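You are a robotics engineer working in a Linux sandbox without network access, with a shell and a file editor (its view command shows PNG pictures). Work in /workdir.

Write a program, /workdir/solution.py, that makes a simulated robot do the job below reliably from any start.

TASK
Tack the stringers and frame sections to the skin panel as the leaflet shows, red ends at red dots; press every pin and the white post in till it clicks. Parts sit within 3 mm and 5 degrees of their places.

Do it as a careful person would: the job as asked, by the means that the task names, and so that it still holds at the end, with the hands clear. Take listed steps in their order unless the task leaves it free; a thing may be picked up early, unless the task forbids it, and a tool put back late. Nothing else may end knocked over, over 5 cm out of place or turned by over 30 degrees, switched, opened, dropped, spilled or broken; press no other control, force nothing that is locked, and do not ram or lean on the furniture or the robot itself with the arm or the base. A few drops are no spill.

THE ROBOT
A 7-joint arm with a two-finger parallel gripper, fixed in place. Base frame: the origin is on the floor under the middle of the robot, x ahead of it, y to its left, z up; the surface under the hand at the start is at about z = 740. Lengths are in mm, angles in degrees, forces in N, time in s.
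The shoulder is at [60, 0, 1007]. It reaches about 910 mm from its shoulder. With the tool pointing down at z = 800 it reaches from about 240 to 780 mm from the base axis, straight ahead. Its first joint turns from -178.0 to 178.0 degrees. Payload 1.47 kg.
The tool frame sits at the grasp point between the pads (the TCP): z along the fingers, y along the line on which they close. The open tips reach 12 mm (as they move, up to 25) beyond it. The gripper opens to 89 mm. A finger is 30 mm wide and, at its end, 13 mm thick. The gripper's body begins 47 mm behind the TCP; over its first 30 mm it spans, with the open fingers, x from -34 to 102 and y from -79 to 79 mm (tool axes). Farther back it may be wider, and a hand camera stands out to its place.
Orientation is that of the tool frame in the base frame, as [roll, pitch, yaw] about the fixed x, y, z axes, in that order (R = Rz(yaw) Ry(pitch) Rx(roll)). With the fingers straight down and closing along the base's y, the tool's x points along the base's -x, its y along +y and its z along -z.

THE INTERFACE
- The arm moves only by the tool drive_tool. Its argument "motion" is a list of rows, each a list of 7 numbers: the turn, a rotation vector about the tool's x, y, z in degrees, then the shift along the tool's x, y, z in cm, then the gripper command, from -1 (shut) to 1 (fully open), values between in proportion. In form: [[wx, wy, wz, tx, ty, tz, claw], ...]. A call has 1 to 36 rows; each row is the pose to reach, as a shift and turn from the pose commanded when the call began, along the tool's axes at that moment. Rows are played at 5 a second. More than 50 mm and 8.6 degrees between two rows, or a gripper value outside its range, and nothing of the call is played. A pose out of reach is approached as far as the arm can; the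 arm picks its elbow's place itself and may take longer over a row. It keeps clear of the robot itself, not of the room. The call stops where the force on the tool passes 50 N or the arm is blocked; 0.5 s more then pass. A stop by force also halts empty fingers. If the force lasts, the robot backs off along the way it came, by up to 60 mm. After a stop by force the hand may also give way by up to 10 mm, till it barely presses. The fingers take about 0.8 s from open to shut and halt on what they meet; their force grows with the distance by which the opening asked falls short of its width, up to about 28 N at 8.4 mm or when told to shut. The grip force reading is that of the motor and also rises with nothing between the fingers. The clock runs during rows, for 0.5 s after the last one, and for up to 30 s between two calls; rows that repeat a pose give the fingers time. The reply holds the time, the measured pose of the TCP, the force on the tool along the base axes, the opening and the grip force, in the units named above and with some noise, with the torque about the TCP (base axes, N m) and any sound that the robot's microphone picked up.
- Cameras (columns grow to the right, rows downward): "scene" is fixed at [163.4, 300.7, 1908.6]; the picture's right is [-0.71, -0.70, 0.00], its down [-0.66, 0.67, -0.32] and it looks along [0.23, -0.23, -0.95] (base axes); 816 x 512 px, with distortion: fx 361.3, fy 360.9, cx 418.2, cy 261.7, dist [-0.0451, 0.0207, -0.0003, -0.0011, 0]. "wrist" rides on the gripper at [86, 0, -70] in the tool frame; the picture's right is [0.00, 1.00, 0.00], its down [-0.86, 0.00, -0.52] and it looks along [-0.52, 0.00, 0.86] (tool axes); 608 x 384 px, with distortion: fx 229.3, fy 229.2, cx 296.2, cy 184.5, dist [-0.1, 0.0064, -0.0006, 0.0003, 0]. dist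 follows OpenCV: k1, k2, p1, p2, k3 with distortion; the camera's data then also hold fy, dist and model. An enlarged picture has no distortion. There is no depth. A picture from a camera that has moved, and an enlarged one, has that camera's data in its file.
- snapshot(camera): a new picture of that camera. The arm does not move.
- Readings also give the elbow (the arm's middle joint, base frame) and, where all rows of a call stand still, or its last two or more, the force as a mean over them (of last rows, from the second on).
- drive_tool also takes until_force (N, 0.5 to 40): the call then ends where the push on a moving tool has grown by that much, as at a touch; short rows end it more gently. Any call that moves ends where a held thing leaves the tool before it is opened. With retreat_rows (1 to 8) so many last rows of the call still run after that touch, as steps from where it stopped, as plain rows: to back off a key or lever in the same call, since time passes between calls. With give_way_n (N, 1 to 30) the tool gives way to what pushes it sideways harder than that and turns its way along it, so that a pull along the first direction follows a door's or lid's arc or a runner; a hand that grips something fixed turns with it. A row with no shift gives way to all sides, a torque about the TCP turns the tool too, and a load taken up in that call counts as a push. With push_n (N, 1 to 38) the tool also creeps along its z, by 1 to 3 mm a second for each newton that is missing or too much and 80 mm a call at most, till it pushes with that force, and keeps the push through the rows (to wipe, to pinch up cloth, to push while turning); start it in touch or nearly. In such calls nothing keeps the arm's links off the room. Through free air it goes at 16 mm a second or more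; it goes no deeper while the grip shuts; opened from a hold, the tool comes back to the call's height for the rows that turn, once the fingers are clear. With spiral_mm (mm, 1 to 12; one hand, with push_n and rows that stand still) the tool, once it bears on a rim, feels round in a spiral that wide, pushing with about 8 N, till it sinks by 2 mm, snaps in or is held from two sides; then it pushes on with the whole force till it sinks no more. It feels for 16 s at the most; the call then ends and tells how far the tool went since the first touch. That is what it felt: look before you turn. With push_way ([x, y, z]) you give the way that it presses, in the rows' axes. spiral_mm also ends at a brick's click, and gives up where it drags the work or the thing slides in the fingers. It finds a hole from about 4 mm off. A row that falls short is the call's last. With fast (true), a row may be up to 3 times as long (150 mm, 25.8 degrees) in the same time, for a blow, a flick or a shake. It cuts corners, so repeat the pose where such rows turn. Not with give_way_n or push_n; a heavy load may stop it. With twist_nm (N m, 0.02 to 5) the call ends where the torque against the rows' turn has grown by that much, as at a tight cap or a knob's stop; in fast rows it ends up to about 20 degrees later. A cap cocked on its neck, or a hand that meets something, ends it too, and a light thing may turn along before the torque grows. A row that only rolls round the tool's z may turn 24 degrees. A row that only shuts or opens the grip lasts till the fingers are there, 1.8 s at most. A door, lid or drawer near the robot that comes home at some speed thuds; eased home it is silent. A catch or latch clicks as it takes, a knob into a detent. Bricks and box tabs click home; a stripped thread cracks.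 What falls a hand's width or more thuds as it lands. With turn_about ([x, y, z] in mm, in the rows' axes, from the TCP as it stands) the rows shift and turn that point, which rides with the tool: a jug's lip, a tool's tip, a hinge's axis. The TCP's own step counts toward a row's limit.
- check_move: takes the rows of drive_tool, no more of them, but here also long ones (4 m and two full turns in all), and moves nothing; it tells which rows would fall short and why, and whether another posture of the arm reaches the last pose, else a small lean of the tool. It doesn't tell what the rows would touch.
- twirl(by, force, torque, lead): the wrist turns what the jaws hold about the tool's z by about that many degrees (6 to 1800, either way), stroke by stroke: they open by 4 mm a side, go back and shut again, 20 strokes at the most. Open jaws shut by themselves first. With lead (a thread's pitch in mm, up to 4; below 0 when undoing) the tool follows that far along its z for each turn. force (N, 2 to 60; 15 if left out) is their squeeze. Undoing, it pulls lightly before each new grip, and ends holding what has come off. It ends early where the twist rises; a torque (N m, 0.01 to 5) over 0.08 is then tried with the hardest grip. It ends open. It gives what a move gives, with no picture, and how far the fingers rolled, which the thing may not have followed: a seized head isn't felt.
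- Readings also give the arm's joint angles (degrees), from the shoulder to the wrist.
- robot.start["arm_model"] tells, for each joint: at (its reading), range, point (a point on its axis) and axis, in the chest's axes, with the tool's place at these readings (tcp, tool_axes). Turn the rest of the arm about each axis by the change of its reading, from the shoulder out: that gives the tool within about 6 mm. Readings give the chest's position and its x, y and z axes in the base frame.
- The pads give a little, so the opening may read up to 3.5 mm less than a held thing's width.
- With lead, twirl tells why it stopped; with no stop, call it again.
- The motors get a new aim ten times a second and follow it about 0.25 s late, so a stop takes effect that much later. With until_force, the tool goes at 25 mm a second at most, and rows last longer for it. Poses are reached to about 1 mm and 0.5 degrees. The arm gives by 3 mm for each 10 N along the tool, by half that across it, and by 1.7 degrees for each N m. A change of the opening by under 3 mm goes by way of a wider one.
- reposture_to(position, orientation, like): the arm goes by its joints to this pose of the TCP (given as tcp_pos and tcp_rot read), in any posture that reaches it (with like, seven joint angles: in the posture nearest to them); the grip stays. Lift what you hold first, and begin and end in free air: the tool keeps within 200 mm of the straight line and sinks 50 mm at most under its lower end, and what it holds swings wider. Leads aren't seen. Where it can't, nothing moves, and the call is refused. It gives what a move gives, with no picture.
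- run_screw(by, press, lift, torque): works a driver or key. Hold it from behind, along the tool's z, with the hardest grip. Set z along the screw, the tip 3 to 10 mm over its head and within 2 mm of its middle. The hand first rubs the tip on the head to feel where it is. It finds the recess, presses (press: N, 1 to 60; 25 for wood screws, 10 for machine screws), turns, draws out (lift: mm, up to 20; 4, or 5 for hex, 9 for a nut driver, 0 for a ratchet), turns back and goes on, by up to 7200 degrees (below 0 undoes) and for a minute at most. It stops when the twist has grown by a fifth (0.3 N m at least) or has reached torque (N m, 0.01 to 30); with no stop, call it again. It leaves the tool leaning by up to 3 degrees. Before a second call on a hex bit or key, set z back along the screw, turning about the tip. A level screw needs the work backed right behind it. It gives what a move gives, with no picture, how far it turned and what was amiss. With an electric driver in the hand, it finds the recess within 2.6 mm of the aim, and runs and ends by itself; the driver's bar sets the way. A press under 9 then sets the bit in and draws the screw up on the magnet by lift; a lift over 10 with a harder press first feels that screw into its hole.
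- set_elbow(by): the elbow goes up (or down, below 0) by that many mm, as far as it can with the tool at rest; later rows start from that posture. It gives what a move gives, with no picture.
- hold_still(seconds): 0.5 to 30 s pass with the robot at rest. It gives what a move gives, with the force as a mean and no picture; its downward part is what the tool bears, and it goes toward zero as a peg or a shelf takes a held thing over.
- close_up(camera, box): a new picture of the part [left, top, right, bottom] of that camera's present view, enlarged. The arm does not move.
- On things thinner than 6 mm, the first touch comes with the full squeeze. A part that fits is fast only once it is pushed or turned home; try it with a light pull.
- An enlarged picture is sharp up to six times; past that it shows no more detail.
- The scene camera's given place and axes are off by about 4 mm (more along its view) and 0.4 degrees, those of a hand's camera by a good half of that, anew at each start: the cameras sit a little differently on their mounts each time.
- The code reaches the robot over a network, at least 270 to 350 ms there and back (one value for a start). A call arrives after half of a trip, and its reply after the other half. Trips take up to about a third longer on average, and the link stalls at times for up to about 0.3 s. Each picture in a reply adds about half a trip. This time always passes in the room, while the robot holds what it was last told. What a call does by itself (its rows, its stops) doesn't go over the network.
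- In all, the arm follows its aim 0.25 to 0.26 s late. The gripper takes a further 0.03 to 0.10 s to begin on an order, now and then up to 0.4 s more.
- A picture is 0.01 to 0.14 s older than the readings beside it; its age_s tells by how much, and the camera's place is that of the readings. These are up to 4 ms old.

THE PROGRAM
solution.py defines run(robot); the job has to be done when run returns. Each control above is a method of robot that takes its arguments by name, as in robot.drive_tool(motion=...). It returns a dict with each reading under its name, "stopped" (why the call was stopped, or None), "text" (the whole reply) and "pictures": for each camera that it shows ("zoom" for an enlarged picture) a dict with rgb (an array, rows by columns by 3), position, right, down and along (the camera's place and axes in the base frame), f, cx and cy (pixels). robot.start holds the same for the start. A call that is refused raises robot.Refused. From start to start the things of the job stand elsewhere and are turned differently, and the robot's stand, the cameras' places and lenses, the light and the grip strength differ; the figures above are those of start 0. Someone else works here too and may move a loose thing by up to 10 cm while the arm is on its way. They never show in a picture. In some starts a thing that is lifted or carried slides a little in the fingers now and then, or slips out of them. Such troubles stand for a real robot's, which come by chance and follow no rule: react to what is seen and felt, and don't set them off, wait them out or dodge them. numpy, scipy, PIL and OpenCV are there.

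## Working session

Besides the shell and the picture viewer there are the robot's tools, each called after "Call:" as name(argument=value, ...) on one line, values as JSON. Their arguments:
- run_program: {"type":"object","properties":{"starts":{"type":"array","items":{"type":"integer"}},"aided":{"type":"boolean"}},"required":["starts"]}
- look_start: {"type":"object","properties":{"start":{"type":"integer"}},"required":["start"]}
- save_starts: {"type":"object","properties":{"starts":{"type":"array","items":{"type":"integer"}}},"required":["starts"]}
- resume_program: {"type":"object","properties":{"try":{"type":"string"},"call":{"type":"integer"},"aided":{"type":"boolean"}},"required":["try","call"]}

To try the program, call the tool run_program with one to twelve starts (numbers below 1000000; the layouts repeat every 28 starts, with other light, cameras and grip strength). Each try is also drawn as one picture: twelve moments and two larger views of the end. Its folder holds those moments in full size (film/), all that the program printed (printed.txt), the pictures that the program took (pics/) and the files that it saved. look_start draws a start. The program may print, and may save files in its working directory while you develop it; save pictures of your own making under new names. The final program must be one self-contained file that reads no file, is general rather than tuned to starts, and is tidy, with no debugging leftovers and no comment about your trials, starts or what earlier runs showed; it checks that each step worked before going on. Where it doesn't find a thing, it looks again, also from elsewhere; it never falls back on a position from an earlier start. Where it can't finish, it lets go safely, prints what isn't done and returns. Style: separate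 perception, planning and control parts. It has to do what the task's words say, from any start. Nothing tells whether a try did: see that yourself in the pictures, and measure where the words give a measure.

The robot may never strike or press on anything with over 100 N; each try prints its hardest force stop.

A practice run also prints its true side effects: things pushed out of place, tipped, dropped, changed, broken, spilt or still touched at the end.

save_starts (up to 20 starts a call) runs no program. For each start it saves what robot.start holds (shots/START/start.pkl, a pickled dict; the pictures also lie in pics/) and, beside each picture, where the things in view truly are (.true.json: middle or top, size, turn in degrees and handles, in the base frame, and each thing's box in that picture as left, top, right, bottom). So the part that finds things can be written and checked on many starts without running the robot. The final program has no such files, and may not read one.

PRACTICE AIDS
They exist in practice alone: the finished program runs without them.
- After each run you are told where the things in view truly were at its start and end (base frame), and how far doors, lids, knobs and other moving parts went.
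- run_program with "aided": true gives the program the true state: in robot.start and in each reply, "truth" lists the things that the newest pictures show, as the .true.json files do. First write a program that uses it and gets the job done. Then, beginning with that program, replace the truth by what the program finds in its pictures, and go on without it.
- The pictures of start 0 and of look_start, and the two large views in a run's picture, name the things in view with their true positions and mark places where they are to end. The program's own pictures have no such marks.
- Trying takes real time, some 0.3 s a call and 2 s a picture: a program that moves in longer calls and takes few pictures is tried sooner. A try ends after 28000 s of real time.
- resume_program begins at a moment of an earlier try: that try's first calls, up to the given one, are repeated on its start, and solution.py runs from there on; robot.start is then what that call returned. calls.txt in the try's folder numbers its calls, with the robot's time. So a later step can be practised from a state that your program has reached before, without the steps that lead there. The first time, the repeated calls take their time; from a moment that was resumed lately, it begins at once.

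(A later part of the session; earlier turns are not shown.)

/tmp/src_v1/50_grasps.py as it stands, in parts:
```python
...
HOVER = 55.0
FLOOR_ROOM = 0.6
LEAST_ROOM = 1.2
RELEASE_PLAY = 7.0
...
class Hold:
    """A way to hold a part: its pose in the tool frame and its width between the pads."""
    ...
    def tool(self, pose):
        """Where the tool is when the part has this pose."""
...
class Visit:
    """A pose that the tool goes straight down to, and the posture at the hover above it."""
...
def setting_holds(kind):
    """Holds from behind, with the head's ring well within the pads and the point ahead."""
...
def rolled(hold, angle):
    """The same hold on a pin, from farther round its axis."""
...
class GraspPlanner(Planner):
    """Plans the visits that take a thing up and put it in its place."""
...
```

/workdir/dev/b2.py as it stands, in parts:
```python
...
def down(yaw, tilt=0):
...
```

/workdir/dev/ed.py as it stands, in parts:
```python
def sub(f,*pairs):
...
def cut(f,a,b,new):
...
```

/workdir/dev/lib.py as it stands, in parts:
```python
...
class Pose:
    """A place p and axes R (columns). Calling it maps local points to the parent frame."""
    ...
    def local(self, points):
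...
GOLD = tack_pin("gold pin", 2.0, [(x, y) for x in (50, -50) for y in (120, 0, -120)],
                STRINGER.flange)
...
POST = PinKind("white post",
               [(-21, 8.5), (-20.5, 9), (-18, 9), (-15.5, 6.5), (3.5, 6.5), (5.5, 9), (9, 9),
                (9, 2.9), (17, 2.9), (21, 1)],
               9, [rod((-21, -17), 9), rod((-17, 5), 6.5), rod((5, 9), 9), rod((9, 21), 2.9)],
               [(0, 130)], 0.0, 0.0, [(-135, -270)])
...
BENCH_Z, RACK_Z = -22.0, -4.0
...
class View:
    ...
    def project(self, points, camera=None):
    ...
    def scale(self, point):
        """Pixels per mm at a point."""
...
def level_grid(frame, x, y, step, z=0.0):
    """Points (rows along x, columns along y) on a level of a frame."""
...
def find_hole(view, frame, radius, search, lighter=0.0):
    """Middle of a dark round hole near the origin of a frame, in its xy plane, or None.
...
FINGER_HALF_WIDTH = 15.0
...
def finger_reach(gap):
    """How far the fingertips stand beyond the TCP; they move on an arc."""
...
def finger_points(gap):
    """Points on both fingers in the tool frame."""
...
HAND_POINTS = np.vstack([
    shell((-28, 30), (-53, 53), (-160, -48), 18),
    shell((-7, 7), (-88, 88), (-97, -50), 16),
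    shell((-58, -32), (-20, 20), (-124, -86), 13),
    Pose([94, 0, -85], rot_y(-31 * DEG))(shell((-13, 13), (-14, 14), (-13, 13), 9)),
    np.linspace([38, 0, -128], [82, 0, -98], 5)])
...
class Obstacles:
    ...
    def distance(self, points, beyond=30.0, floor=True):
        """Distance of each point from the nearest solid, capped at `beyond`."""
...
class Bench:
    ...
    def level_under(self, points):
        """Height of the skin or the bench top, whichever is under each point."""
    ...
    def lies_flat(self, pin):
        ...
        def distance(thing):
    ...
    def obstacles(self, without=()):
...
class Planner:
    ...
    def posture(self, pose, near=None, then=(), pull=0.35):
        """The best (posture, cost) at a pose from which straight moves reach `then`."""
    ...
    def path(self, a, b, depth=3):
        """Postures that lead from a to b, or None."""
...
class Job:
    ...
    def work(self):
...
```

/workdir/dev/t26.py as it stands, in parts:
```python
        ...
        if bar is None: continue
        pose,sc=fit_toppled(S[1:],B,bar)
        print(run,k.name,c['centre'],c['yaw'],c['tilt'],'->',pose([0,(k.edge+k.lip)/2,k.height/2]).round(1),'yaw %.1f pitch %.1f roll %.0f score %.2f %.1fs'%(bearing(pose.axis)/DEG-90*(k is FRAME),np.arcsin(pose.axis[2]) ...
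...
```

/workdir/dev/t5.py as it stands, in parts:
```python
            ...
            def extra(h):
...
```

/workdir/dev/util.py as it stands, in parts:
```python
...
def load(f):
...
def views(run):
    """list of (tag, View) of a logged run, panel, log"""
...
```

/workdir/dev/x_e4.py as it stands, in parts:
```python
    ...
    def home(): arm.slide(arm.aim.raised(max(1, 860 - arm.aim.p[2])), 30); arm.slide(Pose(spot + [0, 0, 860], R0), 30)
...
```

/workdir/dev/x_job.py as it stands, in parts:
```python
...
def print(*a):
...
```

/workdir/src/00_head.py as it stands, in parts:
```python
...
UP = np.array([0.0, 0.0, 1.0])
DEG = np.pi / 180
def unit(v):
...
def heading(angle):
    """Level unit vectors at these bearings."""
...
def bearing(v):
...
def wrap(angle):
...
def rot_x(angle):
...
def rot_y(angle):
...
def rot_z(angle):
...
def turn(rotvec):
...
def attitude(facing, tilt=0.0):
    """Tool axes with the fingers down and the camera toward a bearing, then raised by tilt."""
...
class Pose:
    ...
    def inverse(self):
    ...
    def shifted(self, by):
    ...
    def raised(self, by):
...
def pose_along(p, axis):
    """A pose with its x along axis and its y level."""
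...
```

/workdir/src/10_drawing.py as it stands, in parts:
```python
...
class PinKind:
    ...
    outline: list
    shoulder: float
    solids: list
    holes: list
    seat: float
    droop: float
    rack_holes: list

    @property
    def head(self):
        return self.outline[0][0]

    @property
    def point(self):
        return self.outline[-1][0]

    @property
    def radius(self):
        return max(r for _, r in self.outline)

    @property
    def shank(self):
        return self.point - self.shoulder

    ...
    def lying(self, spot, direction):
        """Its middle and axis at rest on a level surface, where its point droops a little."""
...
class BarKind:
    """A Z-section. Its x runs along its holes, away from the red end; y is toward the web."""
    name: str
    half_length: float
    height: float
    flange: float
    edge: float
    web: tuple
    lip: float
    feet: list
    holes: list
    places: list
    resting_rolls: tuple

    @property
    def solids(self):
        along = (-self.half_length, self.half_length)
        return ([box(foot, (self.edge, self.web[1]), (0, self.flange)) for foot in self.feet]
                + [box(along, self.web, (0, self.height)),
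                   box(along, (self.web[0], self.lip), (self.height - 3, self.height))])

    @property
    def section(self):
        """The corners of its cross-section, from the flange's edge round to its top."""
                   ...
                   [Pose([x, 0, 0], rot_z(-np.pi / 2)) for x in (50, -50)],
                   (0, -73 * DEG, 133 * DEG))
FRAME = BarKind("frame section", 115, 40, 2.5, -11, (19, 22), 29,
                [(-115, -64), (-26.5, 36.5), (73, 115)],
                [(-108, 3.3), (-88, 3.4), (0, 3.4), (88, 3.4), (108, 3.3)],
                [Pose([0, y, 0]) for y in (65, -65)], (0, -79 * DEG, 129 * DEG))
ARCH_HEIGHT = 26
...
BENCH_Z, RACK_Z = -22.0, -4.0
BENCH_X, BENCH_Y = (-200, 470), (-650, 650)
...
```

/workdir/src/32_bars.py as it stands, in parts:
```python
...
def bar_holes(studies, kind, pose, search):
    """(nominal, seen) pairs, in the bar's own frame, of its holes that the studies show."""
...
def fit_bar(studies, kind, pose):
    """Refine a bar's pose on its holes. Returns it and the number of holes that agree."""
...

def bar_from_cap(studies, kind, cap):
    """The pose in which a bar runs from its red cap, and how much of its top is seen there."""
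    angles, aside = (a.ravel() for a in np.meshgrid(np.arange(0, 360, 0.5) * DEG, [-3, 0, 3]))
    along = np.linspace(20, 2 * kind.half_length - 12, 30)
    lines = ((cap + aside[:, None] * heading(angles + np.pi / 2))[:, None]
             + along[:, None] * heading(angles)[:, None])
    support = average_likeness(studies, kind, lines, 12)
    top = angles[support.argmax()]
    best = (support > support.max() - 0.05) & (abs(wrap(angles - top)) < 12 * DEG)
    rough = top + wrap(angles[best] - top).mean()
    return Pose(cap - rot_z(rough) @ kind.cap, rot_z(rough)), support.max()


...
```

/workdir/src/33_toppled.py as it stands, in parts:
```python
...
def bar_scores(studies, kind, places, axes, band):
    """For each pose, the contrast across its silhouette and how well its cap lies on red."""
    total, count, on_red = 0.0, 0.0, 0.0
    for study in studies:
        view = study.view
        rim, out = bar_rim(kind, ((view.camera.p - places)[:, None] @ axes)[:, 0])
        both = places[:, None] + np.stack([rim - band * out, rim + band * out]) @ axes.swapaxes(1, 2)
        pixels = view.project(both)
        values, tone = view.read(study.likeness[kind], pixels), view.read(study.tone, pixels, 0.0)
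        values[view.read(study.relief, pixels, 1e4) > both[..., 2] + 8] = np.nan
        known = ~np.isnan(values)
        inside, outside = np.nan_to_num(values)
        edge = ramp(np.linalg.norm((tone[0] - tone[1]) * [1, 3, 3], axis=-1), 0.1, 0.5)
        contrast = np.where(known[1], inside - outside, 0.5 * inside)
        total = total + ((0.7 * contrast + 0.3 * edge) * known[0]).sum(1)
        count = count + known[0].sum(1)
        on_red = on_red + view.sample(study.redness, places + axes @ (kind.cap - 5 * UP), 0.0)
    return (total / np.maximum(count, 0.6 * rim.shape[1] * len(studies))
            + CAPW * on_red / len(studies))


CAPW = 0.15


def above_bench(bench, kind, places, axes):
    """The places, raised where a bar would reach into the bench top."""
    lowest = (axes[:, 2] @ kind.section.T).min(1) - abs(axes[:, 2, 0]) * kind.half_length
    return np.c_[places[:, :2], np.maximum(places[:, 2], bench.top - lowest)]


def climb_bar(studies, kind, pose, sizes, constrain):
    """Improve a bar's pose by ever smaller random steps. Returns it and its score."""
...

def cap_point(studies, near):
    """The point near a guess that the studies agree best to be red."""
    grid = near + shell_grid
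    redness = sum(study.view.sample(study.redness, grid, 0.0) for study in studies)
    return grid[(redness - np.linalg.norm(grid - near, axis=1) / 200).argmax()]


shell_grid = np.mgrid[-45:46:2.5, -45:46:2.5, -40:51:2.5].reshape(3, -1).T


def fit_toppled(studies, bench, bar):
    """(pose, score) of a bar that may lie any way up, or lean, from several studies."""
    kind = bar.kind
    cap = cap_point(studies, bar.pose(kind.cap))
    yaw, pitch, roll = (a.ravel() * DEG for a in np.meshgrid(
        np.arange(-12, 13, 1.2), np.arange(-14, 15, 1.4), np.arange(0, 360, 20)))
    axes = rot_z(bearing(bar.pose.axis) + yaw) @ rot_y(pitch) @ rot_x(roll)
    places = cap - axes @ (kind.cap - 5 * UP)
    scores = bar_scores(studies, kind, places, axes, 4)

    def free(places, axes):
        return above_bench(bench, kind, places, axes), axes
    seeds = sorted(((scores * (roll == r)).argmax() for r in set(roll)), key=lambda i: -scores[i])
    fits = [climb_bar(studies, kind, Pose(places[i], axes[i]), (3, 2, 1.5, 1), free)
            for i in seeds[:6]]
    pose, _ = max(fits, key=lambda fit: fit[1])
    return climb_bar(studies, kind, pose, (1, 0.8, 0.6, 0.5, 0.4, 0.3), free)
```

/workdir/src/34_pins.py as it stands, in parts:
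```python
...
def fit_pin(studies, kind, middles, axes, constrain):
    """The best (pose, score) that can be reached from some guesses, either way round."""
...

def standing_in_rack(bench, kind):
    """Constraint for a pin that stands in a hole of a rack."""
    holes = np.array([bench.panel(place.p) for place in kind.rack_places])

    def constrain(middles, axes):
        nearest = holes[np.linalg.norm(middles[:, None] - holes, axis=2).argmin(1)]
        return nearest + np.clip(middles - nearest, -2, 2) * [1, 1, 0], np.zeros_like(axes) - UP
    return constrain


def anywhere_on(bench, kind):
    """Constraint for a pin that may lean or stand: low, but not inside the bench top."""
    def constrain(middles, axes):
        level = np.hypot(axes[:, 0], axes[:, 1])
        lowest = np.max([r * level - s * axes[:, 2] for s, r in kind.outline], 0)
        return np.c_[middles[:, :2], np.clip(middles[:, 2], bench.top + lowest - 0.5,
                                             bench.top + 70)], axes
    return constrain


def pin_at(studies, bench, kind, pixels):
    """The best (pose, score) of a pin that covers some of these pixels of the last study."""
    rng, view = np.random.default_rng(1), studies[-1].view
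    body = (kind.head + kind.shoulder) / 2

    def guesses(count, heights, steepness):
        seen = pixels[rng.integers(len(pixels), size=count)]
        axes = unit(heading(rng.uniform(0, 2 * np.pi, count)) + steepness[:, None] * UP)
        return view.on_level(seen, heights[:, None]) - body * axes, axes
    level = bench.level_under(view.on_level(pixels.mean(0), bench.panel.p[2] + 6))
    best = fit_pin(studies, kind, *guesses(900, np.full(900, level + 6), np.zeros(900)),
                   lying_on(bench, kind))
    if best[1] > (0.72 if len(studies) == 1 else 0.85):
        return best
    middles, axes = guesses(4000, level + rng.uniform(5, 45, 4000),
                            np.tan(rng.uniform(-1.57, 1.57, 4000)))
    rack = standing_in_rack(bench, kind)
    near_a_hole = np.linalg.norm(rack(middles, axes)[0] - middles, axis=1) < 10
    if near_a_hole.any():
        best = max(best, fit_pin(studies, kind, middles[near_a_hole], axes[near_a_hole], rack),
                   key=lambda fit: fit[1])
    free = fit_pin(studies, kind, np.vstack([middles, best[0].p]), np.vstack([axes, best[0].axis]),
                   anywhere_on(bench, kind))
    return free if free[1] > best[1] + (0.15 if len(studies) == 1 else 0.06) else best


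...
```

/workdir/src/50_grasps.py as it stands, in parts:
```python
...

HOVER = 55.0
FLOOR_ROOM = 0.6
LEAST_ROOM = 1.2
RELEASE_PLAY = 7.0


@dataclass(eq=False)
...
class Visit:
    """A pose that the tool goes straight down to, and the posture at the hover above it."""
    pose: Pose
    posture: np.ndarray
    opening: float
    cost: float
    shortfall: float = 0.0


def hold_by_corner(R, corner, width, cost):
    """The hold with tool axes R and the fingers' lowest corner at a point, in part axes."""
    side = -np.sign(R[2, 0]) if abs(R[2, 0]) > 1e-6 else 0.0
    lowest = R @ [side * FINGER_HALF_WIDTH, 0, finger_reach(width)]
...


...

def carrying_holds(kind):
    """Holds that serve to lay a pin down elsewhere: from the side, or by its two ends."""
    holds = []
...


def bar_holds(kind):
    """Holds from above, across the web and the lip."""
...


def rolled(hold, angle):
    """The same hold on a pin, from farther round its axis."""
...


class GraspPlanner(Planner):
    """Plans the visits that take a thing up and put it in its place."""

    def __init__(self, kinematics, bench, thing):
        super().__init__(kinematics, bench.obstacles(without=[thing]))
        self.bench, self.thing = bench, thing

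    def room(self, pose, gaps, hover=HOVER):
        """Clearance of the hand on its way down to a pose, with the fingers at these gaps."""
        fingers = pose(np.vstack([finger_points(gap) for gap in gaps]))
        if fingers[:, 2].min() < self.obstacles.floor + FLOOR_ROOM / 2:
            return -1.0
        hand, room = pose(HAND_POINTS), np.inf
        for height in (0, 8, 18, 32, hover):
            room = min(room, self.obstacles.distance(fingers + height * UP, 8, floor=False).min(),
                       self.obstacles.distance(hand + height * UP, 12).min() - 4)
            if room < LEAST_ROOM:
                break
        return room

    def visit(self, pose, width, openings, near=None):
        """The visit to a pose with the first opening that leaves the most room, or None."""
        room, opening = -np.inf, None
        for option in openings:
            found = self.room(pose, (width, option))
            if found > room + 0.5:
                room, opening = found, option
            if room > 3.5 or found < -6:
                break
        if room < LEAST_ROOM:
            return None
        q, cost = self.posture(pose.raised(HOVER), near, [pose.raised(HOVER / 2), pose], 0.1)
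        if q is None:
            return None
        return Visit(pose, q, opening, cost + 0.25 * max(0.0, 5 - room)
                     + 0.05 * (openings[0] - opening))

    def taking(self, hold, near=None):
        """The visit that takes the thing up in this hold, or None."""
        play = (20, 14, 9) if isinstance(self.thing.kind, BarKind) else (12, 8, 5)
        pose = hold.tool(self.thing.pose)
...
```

View /workdir/pics/b.png

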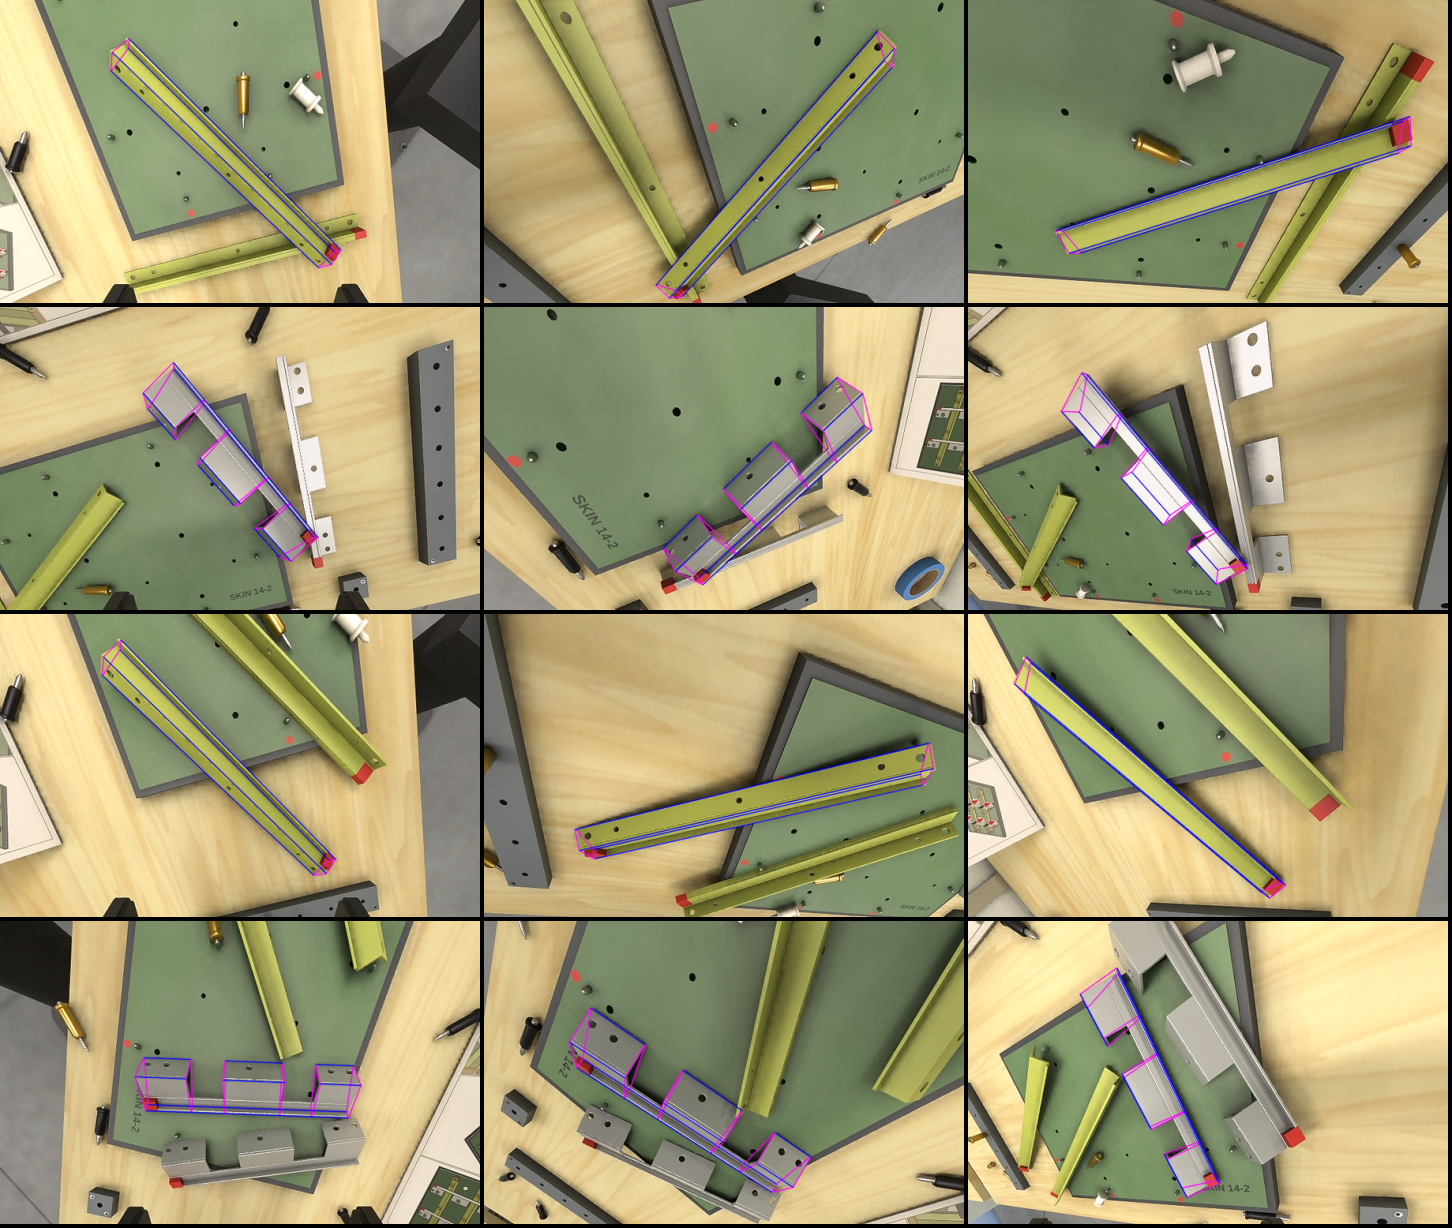

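```bash
cd /workdir; python3 - <<'P'
import json,glob,collections,numpy as np
C=collections.Counter(); g=[]
for d in glob.glob('runs/021_*')+glob.glob('runs/020_*'):
    L=json.load(open(d+'/log.json'))
    for c in L['calls']:
        if c.get('stopped'): C[(c['k'],c['stopped'][:70])]+=1
        if c.get('finger_gap') is not None and c['finger_gap']<4: g.append(c['finger_gap'])
        if c.get('heard'): C[('heard',str(c['heard']))]+=1
for k,v in C.most_common(14): print(v,k)
print(np.percentile(g,[0,5,50,95,100]))
P
cat > dev/t27.py <<'P'
import sys; sys.path.insert(0,'dev')
from lib import *; from util import *
for run in ('021_start0','021_start2','021_start6','021_start7','020_start3'):
    V,P,L=views(run); out={}
    for v in V[5:]:
        if v.tag=='hand': continue
        for x,y in GOLD.rack_holes+POST.rack_holes:
            f=P@Pose([x,y,RACK_Z]); uv=v.project(f.p)
            if v.scale(f.p)>1.1 and 30<uv[0]<578 and 30<uv[1]<354:
                h=find_hole(v,f,3.4,4)
                if h is not None: out.setdefault(y,[]).append(f.local(h)[:2])
    print(run,{y:(len(o),np.median(o,0).round(1).tolist()) for y,o in out.items()})
P
python3 dev/t27.py
```

```text
95 ('drive_tool', 'stopped in row 3: the force on the tool changed by as much as was aske')
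69 ('drive_tool', 'stopped in row 2: the force on the tool changed by as much as was aske')
65 ('heard', 'snap')
44 ('drive_tool', 'stopped in row 4: the force on the tool changed by as much as was aske')
32 ('drive_tool', 'stopped in row 13: the force on the tool changed by as much as was ask')
29 ('drive_tool', 'stopped in row 5: the force on the tool changed by as much as was aske')
22 ('drive_tool', 'stopped in row 12: the force on the tool changed by as much as was ask')
21 ('drive_tool', 'stopped in row 10: the force on the tool changed by as much as was ask')
20 ('drive_tool', 'stopped in row 11: the force on the tool changed by as much as was ask')
13 ('drive_tool', 'stopped in row 14: the force on the tool changed by as much as was ask')
12 ('drive_tool', 'stopped in row 7: the force on the tool changed by as much as was aske')
9 ('drive_tool', 'stopped in row 1: the force on the tool changed by as much as was aske')
8 ('drive_tool', 'stopped in row 6: the force on the tool changed by as much as was aske')
7 ('drive_tool', 'stopped in row 8: the force on the tool changed by as much as was aske')
[0.  0.  0.  0.3 0.3]
021_start0 {385: (18, [-0.2, 0.0]), -385: (11, [0.1, -0.0]), -270: (2, [-0.2, -0.0])}
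021_start2 {-385: (50, [0.3, 0.0]), 385: (29, [-0.2, 0.2]), -270: (10, [0.3, -0.0])}
021_start6 {-385: (13, [-0.3, -0.0]), 385: (36, [0.9, 0.1])}
021_start7 {385: (16, [-0.4, 0.1]), -385: (17, [0.4, 0.2]), -270: (1, [0.2, 0.1])}
020_start3 {385: (16, [-1.2, -1.1]), -385: (11, [0.2, -1.4]), -270: (4, [-0.1, -1.0])}
```

```bash
cd /workdir; python3 - <<'P'
import json,glob,collections,numpy as np
for d in sorted(glob.glob('runs/021_*')+glob.glob('runs/020_*')):
    L=json.load(open(d+'/log.json')); prev=None
    for c in L['calls']:
        s=c.get('stopped')
        if s and 'as much as was ask' not in s: print(d[5:],c['n'],c['k'],s[:110],np.round(c['tcp_pos']),c['finger_gap'],c['heard'])
        elif prev and c.get('finger_gap') is not None and prev['finger_gap']>8 and c['finger_gap']<3 and prev['finger_force']>15: print(d[5:],c['n'],c['k'],'LOST unstopped',np.round(prev['tcp_pos']),np.round(c['tcp_pos']),c['heard'])
        if c.get('finger_gap') is not None: prev=c
P
```

```text
021_start1 253 drive_tool LOST unstopped [431. 313. 822.] [431. 312. 779.] None
021_start1 255 drive_tool stopped in row 1: the held thing left the tool; the commanded pose is now the measured one [431. 312. 780.] 0.0 None
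021_start1 945 drive_tool stopped in row 1: the held thing left the tool; the commanded pose is now the measured one [436. 293. 825.] 0.0 None
021_start1 1439 drive_tool LOST unstopped [430. 292. 823.] [430. 292. 783.] None
021_start1 1440 drive_tool stopped in row 1: the held thing left the tool; the commanded pose is now the measured one [430. 292. 784.] 0.1 None
021_start1 1741 reposture_to the held thing left the tool; the commanded pose is now the measured one [432. 210. 871.] 0.2 None
021_start2 854 drive_tool LOST unstopped [498. 183. 766.] [497. 182. 822.] None
021_start2 856 drive_tool stopped in row 1: the held thing left the tool; the commanded pose is now the measured one [498. 182. 823.] 0.0 None
021_start8 61 drive_tool LOST unstopped [485. 140. 770.] [487. 141. 825.] None
021_start8 63 drive_tool stopped in row 1: the held thing left the tool; the commanded pose is now the measured one [488. 141. 825.] 0.0 None
021_start8 82 reposture_to the held thing left the tool; the commanded pose is now the measured one [ 540. -107.  847.] 0.3 None
```

```bash
cd /workdir; cat > /tmp/e5.py <<'P'
import sys; sys.path.insert(0,'dev')
from ed import *
# ---- geometry / drawing
sub('00_head.py','''    @property
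    def axis(self):
        return self.R[:, 0]
''','''    @property
    def axis(self):
        return self.R[:, 0]

    @property
    def roll(self):
        return np.arctan2(self.R[2, 1], self.R[2, 2])
''')
sub('10_drawing.py','''    resting_rolls: tuple
''','''    side_roll: float
    roof_roll: float
''',"(0, -73 * DEG, 133 * DEG))","-73 * DEG, 133 * DEG)","(0, -79 * DEG, 129 * DEG))","-79 * DEG, 129 * DEG)",
 '''    """A Z-section. Its x runs along its holes, away from the red end; y is toward the web."""''',
 '''    """A Z-section. Its x runs along its holes, away from the red end; y is toward the web.

    Besides upright it can rest on its side, or like a roof, at the given rolls about its x.
    """''')
# ---- perception
f='33_toppled.py'
sub(f,'CAPW * on_red','0.15 * on_red','\n\nCAPW = 0.15\n','','''    grid = near + shell_grid
''','''    grid = near + np.mgrid[-45:46:2.5, -45:46:2.5, -50:51:2.5].reshape(3, -1).T
''','''shell_grid = np.mgrid[-45:46:2.5, -45:46:2.5, -40:51:2.5].reshape(3, -1).T


''','')
cut(f,'def above_bench','def cap_point','''def climb_bar(studies, kind, pose, sizes):
    """Improve a bar's pose by ever smaller random steps. Returns it and its score."""
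    rng, middle = np.random.default_rng(0), np.array([0, kind.web[0], kind.height / 2])
    for size in sizes:
        steps = rng.normal(size=(300, 6)) * size / [1, 1, 1, kind.height / 2, 130, 130]
        axes = pose.R @ turn(steps[:, 3:])
        places = pose(middle + steps[:, :3]) - axes @ middle
        elite = np.argsort(-bar_scores(studies, kind, places, axes, 1 + 0.7 * size))[:12]
        pose = Pose(places[elite].mean(0), Rotation.from_matrix(axes[elite]).mean().as_matrix())
    return pose, bar_scores(studies, kind, pose.p[None], pose.R[None], 1.5)[0]


''')
cut(f,'def fit_toppled',None,'''def fit_fallen_bar(studies, bar):
    """(pose, score) of a bar that may lie any way up, or lean, from several studies."""
    kind = bar.kind
    yaw, pitch, roll = (a.ravel() * DEG for a in np.meshgrid(
        np.arange(-12, 13, 1.2), np.arange(-18, 19, 1.5), np.arange(0, 360, 20)))
    axes = rot_z(bearing(bar.pose.axis) + yaw) @ rot_y(pitch) @ rot_x(roll)
    places = cap_point(studies, bar.pose(kind.cap)) - axes @ (kind.cap - 5 * UP)
    scores = bar_scores(studies, kind, places, axes, 4)
    seeds = sorted(((scores * (roll == r)).argmax() for r in set(roll)), key=lambda i: -scores[i])
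    fits = [climb_bar(studies, kind, Pose(places[i], axes[i]), (3, 2, 1.5, 1)) for i in seeds[:6]]
    pose, _ = max(fits, key=lambda fit: fit[1])
    return climb_bar(studies, kind, pose, (1, 0.8, 0.6, 0.5, 0.4, 0.3))
''')
sub('dev/t26.py','fit_toppled(S[1:],B,bar)','fit_fallen_bar(S[1:],bar)')
sub('32_bars.py','def bar_from_cap(','''def fit_upright_bar(studies, bench, bar):
    """A bar's pose if all studies agree that it stands on its flange about there, else None."""
    flat = Pose([*bar.pose.p[:2], bench.level_under(bar.pose.p)], rot_z(bearing(bar.pose.axis)))
    pose, holes = fit_bar(studies[:1], bar.kind, flat)
    nominal, seen = bar_holes(studies[1:], bar.kind, pose, 3).transpose(1, 0, 2)
    return pose if holes >= 3 and (abs(seen - nominal).max(1) < 1.3).sum() >= 3 else None


def bar_from_cap(''')
f='34_pins.py'
cut(f,'def standing_in_rack','def anywhere_on','''def standing_in_hole(bench, kind):
    """Constraint for a pin that stands in a hole of a rack or of the work, not always home."""
    holes = bench.panel([place.p for place in kind.rack_places + kind.places])

    def constrain(middles, axes):
        nearest = holes[np.linalg.norm(middles[:, None] - holes, axis=2).argmin(1)]
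        return (nearest + np.clip(middles - nearest, (-2, -2, 0), (2, 2, 9)),
                np.zeros_like(axes) - UP)
    return constrain


''')
sub(f,'''    rack = standing_in_rack(bench, kind)
    near_a_hole = np.linalg.norm(rack(middles, axes)[0] - middles, axis=1) < 10
    if near_a_hole.any():
        best = max(best, fit_pin(studies, kind, middles[near_a_hole], axes[near_a_hole], rack),
''','''    standing = standing_in_hole(bench, kind)
    near = np.linalg.norm(standing(middles, axes)[0] - middles, axis=1) < 10
    if near.any():
        best = max(best, fit_pin(studies, kind, middles[near], axes[near], standing),
''')
# ---- planning
f='50_grasps.py'
sub(f,'HOVER = 55.0\n','HOVER = 55.0\nENTRY = 17.0\n')
sub(f,'''def hold_by_corner(''','''def entry(pose):
    """Where the last, gentle move to a pose starts: back up along the faces of the pads."""
    across = pose.R[:, 1]
    return pose.shifted(ENTRY * unit(UP - across * across[2]))


def hover_over(pose):
    return entry(pose).raised(HOVER - ENTRY)


def hold_by_corner(''','''    """A pose that the tool goes straight down to, and the posture at the hover above it."""''','''    """A pose that the tool goes down to, and the posture at the hover above it."""''')
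sub(f,'''def carrying_holds(kind):''','''def straight_hold(kind):
    """The hold from straight behind, for a pin that stands."""
    return hold_by_corner(attitude(0, np.pi / 2), [kind.head + 21, 0, -FINGER_HALF_WIDTH],
                          2 * kind.radius, 0.0)


def carrying_holds(kind):''')
cut(f,'def bar_holds','def rolled','''def rolled_placeholder''')
sub(f,'def rolled_placeholderdef rolled','def rolled')
cut(f,'class GraspPlanner',None,'''class GraspPlanner(Planner):
    """Plans the visits that take a thing up and set it down."""

    PLAY = (12, 8, 5)

    def __init__(self, kinematics, bench, thing):
        super().__init__(kinematics, bench.obstacles(without=[thing]))
        self.bench, self.thing = bench, thing

    def room(self, pose, gaps):
        """Clearance of the hand on its way to a pose and back, with the fingers at these gaps."""
        fingers = pose(np.vstack([finger_points(gap) for gap in gaps]))
        if fingers[:, 2].min() < self.obstacles.floor + FLOOR_ROOM / 2:
            return -1.0
        shifts = [height * UP for height in (0, 8, ENTRY, 32, HOVER)]
        if abs(pose.R[2, 1]) > 0.05:
            way = entry(pose).p - pose.p
            shifts += [way / 2, way, way + 15 * UP]
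        hand, room = pose(HAND_POINTS), np.inf
        for shift in shifts:
            room = min(room, self.obstacles.distance(fingers + shift, 8, floor=False).min(),
                       self.obstacles.distance(hand + shift, 12).min() - 4)
            if room < LEAST_ROOM:
                break
        return room

    def visit(self, pose, width, openings, near=None):
        """The visit to a pose with the first opening that leaves the most room, or None."""
        room, opening = -np.inf, None
        for option in openings:
            found = self.room(pose, (width, option))
            if found > room + 0.5:
                room, opening = found, option
            if room > 3.5 or found < -6:
                break
        if room < LEAST_ROOM:
            return None
        q, cost = self.posture(hover_over(pose), near, [entry(pose), pose], 0.1)
        if q is None:
            return None
        return Visit(pose, q, opening, cost + 0.25 * max(0.0, 5 - room)
                     + 0.05 * (openings[0] - opening))

    def tried_before(self, pose):
        """The cost of a tool pose in which the fingers have failed already."""
        return sum(4 * (np.linalg.norm(shift) < 8 and np.linalg.norm(twist) < 15 * DEG)
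                   for shift, twist in map(pose.offset, self.bench.failed_grips))

    def taking(self, hold, near=None):
        """The visit that takes the thing up in this hold, or None."""
        pose = hold.tool(self.thing.pose)
        if pose.R[2, 2] > -0.3 or abs(pose.R[2, 1]) > np.sin(STEEPEST_ROLL):
            return None
        visit = self.visit(pose, hold.width, [hold.width + more for more in self.PLAY], near)
        if visit is not None:
            visit.cost += self.tried_before(pose) + 2 * pose.R[2, 1] ** 2
        return visit

    def ways_round(self, hold):
        return [hold]

    def best_taking(self, holds, near=None, extra=lambda hold: 0.0):
        """The best (hold, visit); `extra` gives the cost of what is to follow in a hold."""
        best, least = (None, None), np.inf
        for hold in sorted(holds, key=lambda hold: hold.cost):
            if hold.cost + 0.8 > least:
                break
            for way in self.ways_round(hold):
                visit = self.taking(way, near)
                if visit is not None and hold.cost + visit.cost < least:
                    cost = hold.cost + visit.cost + extra(hold)
                    if cost < least:
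                        best, least = (way, visit), cost
        return best

    def placing(self, hold, pose, near=None):
        """The visit that sets the held thing down in a pose, or None."""
        return self.visit(hold.tool(pose), hold.width,
                          [hold.width + RELEASE_PLAY + more for more in (4, 0)], near)

    def bench_spots(self, step):
        return level_grid(self.bench.panel, (-120, 200), (-600, 600), step, BENCH_Z).reshape(-1, 3)

    @staticmethod
    def awkwardness(spots, near):
        """The cost of spots that are far from a point, or at an unhandy distance from the arm."""
        return (np.linalg.norm(spots - near, axis=1) / 400
                + abs(np.linalg.norm(spots[:, :2], axis=1) - 540) / 100)


class PinPlanner(GraspPlanner):
    """Plans the way of a pin or the post into a hole."""

    def ways_round(self, hold):
        """The hold from each side of the pin's axis that could be free, upright ones first."""
        if self.bench.lies_flat(self.thing):
            return [hold]
        return [rolled(hold, angle * DEG) for angle in sorted(np.arange(-180, 180, 15), key=abs)]

    def setting(self, hold, place, near=None):
        """The best visit that puts the held pin into a hole, most of the way."""
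        visits = []
        for angle in np.arange(0, 360, 10) * DEG:
            for shortfall in (3.5, 6.0):
                pose = rolled(hold, angle).tool(place.raised(shortfall))
                visit = self.visit(pose, hold.width, [hold.width + RELEASE_PLAY], near)
                if visit is not None:
                    visit.shortfall, visit.cost = shortfall, visit.cost + 0.15 * shortfall
                    visits.append(visit)
                    break
        return min(visits, key=lambda visit: visit.cost, default=None)

    def pressing(self, place, near=None):
        """The visit that brings the shut fingertips down on the head of a pin that is home."""
        head = place([self.thing.kind.head, 0, 0]) + finger_reach(0) * UP
        ahead = bearing(self.bench.panel.axis)
        visits = [self.visit(Pose(head, attitude(ahead + quarter * np.pi / 2)), 0, [0], near)
                  for quarter in range(4)]
        return min(filter(None, visits), key=lambda visit: visit.cost, default=None)

    def free_rack_places(self, near):
        """The empty holes of the racks for this kind of pin, the handiest first."""
        places = [self.bench.panel @ place for place in self.thing.kind.rack_places]
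        spots = np.array([place.p for place in places])
        free = self.obstacles.distance(spots + 10 * UP) > 15
        return [places[i] for i in np.argsort(self.awkwardness(spots, near)) if free[i]]

    def laying(self, hold, near):
        """(pin pose, visit) that lays the held pin down where it can be taken to be set."""
        kind = self.thing.kind
        usual, spots = setting_holds(kind)[0], self.bench_spots(20)
        room = self.obstacles.distance(spots + 6 * UP, 75, floor=False)
        order = np.argsort(self.awkwardness(spots, self.kin.tool(near).p) - room / 25)
        hand = hold.part.local([15, 0, -100])
        level = rolled(hold, np.arctan2(-hand[1], hand[2]))
        for spot in spots[order[room[order] > 38]][:60:3]:
            for swing in np.radians((0, 30, -30, 60, -60, 90, -90)):
                pose = pose_along(*kind.lying(spot, heading(bearing(spot) + swing)))
                later = self.visit(usual.tool(pose), usual.width, [usual.width + 20])
                if later is None or later.cost > 2.5:
                    continue
                for drop, angle in itertools.product((0.3, 2, 5), (0, 15, -15, 30, -30)):
                    visit = self.placing(rolled(level, angle * DEG), pose.raised(drop), near)
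                    if visit is not None:
                        return pose, visit
        return None, None


@dataclass
class Leg:
    """One carry of a pin: into a hole (`goal`), or else to a handier spot on the bench."""
    hold: Hold
    taking: Visit
    goal: Pose
    carries: int


class PinRoutes:
    """Chooses the next carry that brings a pin nearer to one hole of the work.

    A lying pin can only be taken aslant. Where the hole leaves no room for that, the pin is
    first stood in a rack, and taken from there with the hand straight above it.
    """

    def __init__(self, kinematics, bench, kind, place):
        self.kin, self.bench, self.place = kinematics, bench, place
        self.aslant, self.straight = setting_holds(kind), straight_hold(kind)
        self.carrying = carrying_holds(kind)
        self.costs = {}

    def next_leg(self, pin, near):
        planner = PinPlanner(self.kin, self.bench, pin)

        def leg(holds, goal, carries):
            def setting_cost(hold):
                if (hold, *goal.p) not in self.costs:
                    visit = planner.setting(hold, goal)
                    self.costs[hold, *goal.p] = visit.cost if visit else np.inf
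                return self.costs[hold, *goal.p]
            if all(setting_cost(hold) == np.inf for hold in holds):
                return None
            hold, visit = planner.best_taking(holds, near, setting_cost)
            return Leg(hold, visit, goal, carries) if hold and visit.cost < 4 else None

        found = leg(self.aslant + [self.straight], self.place, 1)
        if found is None and self.costs[self.aslant[0], *self.place.p] == np.inf:
            racks = planner.free_rack_places(self.place.p)[:3]
            found = next(filter(None, (leg(self.aslant, goal, 2) for goal in racks)), None)
        if found is None:
            hold, visit = planner.best_taking(self.carrying, near)
            found = hold and Leg(hold, visit, None, 3)
        return found
''')
sub(f,'RELEASE_PLAY = 7.0\n','RELEASE_PLAY = 7.0\nSTEEPEST_ROLL = 50 * DEG\n')
P
python3 /tmp/e5.py; python3 --version; cat > src/55_righting.py <<'P'
def pinch(kind, roll, tips, width, station, facing, cost=0.0):
    """The hold across a bar, with the fingertips at a point (y, z) of its section.

    The hand is straight above the bar when the bar has this roll.
    """
    R = rot_x(-roll) @ attitude(facing)
    return Hold(Pose([station, *tips] - finger_reach(width) * R[:, 2], R).inverse(), width, cost)


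def bar_holds(kind):
    """Holds from above, across the web and the lip."""
    return [pinch(kind, 0, (kind.spine, kind.flange + above + 4 * (kind is FRAME)),
                  kind.lip - kind.web[0], station, facing, abs(station) / 25 + above / 4)
            for facing, station, above in itertools.product(
                (0, np.pi), (0, 18, -18, 36, -36), (3, 6, 14))]


def base_hold(kind, depth, station, facing, cost=0.0):
    """The hold on a bar that is upside down, across the width of its flange."""
    return pinch(kind, np.pi, ((kind.edge + kind.web[1]) / 2, depth), kind.web[1] - kind.edge,
                 station, facing, cost)


def salvage_holds(kind):
    """Holds from all round a bar's section, for a bar that has fallen."""
    edge, _, _, tip, _, _ = kind.section[:, 1:]
    span = tip - edge
    downward = unit([-span[1], span[0]])
    holds = bar_holds(kind)
    for facing, station, depth in itertools.product((0, np.pi), kind.stations, (12, 8, 5)):
        cost = abs(station) / 25 + 8 / depth
        holds += [
            pinch(kind, -np.pi / 2, (kind.edge + depth, kind.flange / 2), kind.flange,
                  station, facing, cost),
            base_hold(kind, depth, station, facing, cost),
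            pinch(kind, np.pi / 2, (kind.web[1] - depth, kind.height / 2), kind.height,
                  station, facing, cost),
            pinch(kind, np.arctan2(*-downward), edge + span / 2 + downward * (depth - 3),
                  np.linalg.norm(span), station, facing, cost + 1)]
    return holds


class BarPlanner(GraspPlanner):
    """Plans the way of a stringer or frame section, and how to stand it up if it has fallen.

    From a roof it is tipped upside down and laid on its side; from its side it is rocked
    onto its flange. From any other pose it is carried to a free spot first.
    """

    PLAY = (20, 14, 9)

    def rests_at(self, roll):
        return abs(wrap(self.thing.pose.roll - roll)) < 9 * DEG

    def rocking(self, near):
        """(visit, poses) of shut fingers that rock the bar up by the edge of its flange."""
        kind, pose = self.thing.kind, self.thing.pose
        heel = pose(kind.section[1])
        ground = pose_along(heel, pose.axis * [1, 1, 0])
        landing = level_grid(ground, (-kind.half_length, kind.half_length),
                             (kind.edge - kind.web[1] - 6, -2), 5, 6)
        if (not self.rests_at(kind.side_roll) or abs(pose.axis[2]) > 0.02
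                or abs(heel[2] - self.bench.level_under(heel)) > 2.5
                or self.obstacles.distance(landing).min() < 3):
            return None, None
        for station, facing in itertools.product(kind.stations, (0, np.pi)):
            R = attitude(bearing(pose.axis) + facing)
            edge = ground.local(pose(kind.section[5] + [station, 0, 0]))
            arc = [Pose(ground(rot_x(angle) @ edge + [0, -4, finger_reach(0)]), R)
                   for angle in (*np.radians((0, 15, 30, 45, 58)), -kind.side_roll - 6 * DEG)]
            visit = self.visit(arc[0], 0, [0], near)
            if visit and visit.cost < 3 and self.room(arc[-1], [0]) > LEAST_ROOM:
                return visit, arc[1:]
        return None, None

    def tipping(self, near):
        """(hold, visit) for a bar that lies like a roof: one fingertip goes on top of its lip."""
        kind, options = self.thing.kind, []
        if not self.rests_at(kind.roof_roll):
            return None, None
        across = rot_x(-kind.roof_roll)[:, 1]
        edge, _, lip, *_ = kind.section
        gap = (edge - lip) @ across + 8
        tips = (lip + across * (LIP_OVERLAP + gap / 2))[1:]
        for station, facing in itertools.product(kind.stations, (0, np.pi)):
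            pose = pinch(kind, kind.roof_roll, tips, gap, station, facing).tool(self.thing.pose)
            visit = self.visit(pose.raised(-4), gap, [gap], near)
            if visit is not None:
                visit.pose = pose
                options.append((visit.cost + abs(station) / 25 + self.tried_before(pose),
                                base_hold(kind, kind.height - 4.5, station, facing), visit))
        cost, hold, visit = min(options, key=lambda option: option[0], default=(np.inf, None, None))
        return (hold, visit) if cost < 5 else (None, None)

    def free_strips(self, near):
        """Level poses on the bench top along which the bar has room, the handiest first."""
        kind = self.thing.kind
        along = np.linspace(-kind.half_length, kind.half_length, 13)
        strips = []
        for angle in bearing(self.bench.panel.axis) + np.arange(0, 180, 15) * DEG:
            spots = self.bench_spots(25)
            lines = spots[:, None] + along[:, None] * heading(angle) + 6 * UP
            x, y, _ = np.moveaxis(self.bench.panel.local(lines), -1, 0)
            room = np.minimum(self.obstacles.distance(lines, 100, floor=False),
                              np.minimum(x - BENCH_X[0] + 20, BENCH_Y[1] - abs(y))).min(1)
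            cost = self.awkwardness(spots, near) / 2 - room / 15
            strips += [(cost[i], Pose(spots[i], rot_z(angle)))
                       for i in np.nonzero(room > kind.height + 5)[0]]
        return [strip for _, strip in sorted(strips, key=lambda strip: strip[0])]

    def laying(self, hold, near):
        """(bar pose, visit) that lays the held bar down as nearly upright as the hold allows."""
        kind = self.thing.kind
        held = np.arctan2(*-hold.part.R[2, 1:])
        roll = next(roll for roll in (0, 42 * DEG, kind.side_roll, -132 * DEG, kind.roof_roll)
                    if abs(wrap(roll - held)) < STEEPEST_ROLL)
        corners = kind.section @ rot_x(roll).T
        resting = Pose([0, -corners[:, 1].mean(), -corners[:, 2].min()], rot_x(roll))
        for strip in self.free_strips(self.kin.tool(near).p)[:60]:
            for way, drop in itertools.product((0, np.pi), (0.3, 3, 6)):
                pose = strip @ Pose(R=rot_z(way)) @ resting
                visit = self.placing(hold, pose.raised(drop), near)
                if (visit is not None and visit.cost < 3
                        and self.room(withdrawn(visit.pose), [visit.opening]) > LEAST_ROOM):
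                    visit.shortfall = drop
                    return pose, visit
        return None, None


LIP_OVERLAP = 5.5


def withdrawn(pose):
    """Where a tool that lies far over to one side goes, level, to get out from under a bar."""
    return pose.shifted(-50 * unit(pose.R[:, 2] * [1, 1, 0]) * (abs(pose.R[2, 1]) > 0.5))
P
python3 - <<'P'
import sys; sys.path.insert(0,'dev')
from ed import *
sub('10_drawing.py','''    side_roll: float
''','''    stations: tuple
    side_roll: float
''',"-73 * DEG, 133 * DEG)","(0, 20, -20, 40, -40), -73 * DEG, 133 * DEG)","for y in (65, -65)], -79 * DEG, 129 * DEG)","for y in (65, -65)], (5, -10, 20), -79 * DEG, 129 * DEG)",
"Besides upright it can rest on its side, or like a roof, at the given rolls about its x.","Besides upright it can rest on its side, or like a roof, at the given rolls about its x.\n    At its stations the fingers find the whole section.")
P
dev/build.sh
```

```text
Python 3.13.15
2524 solution.py
```

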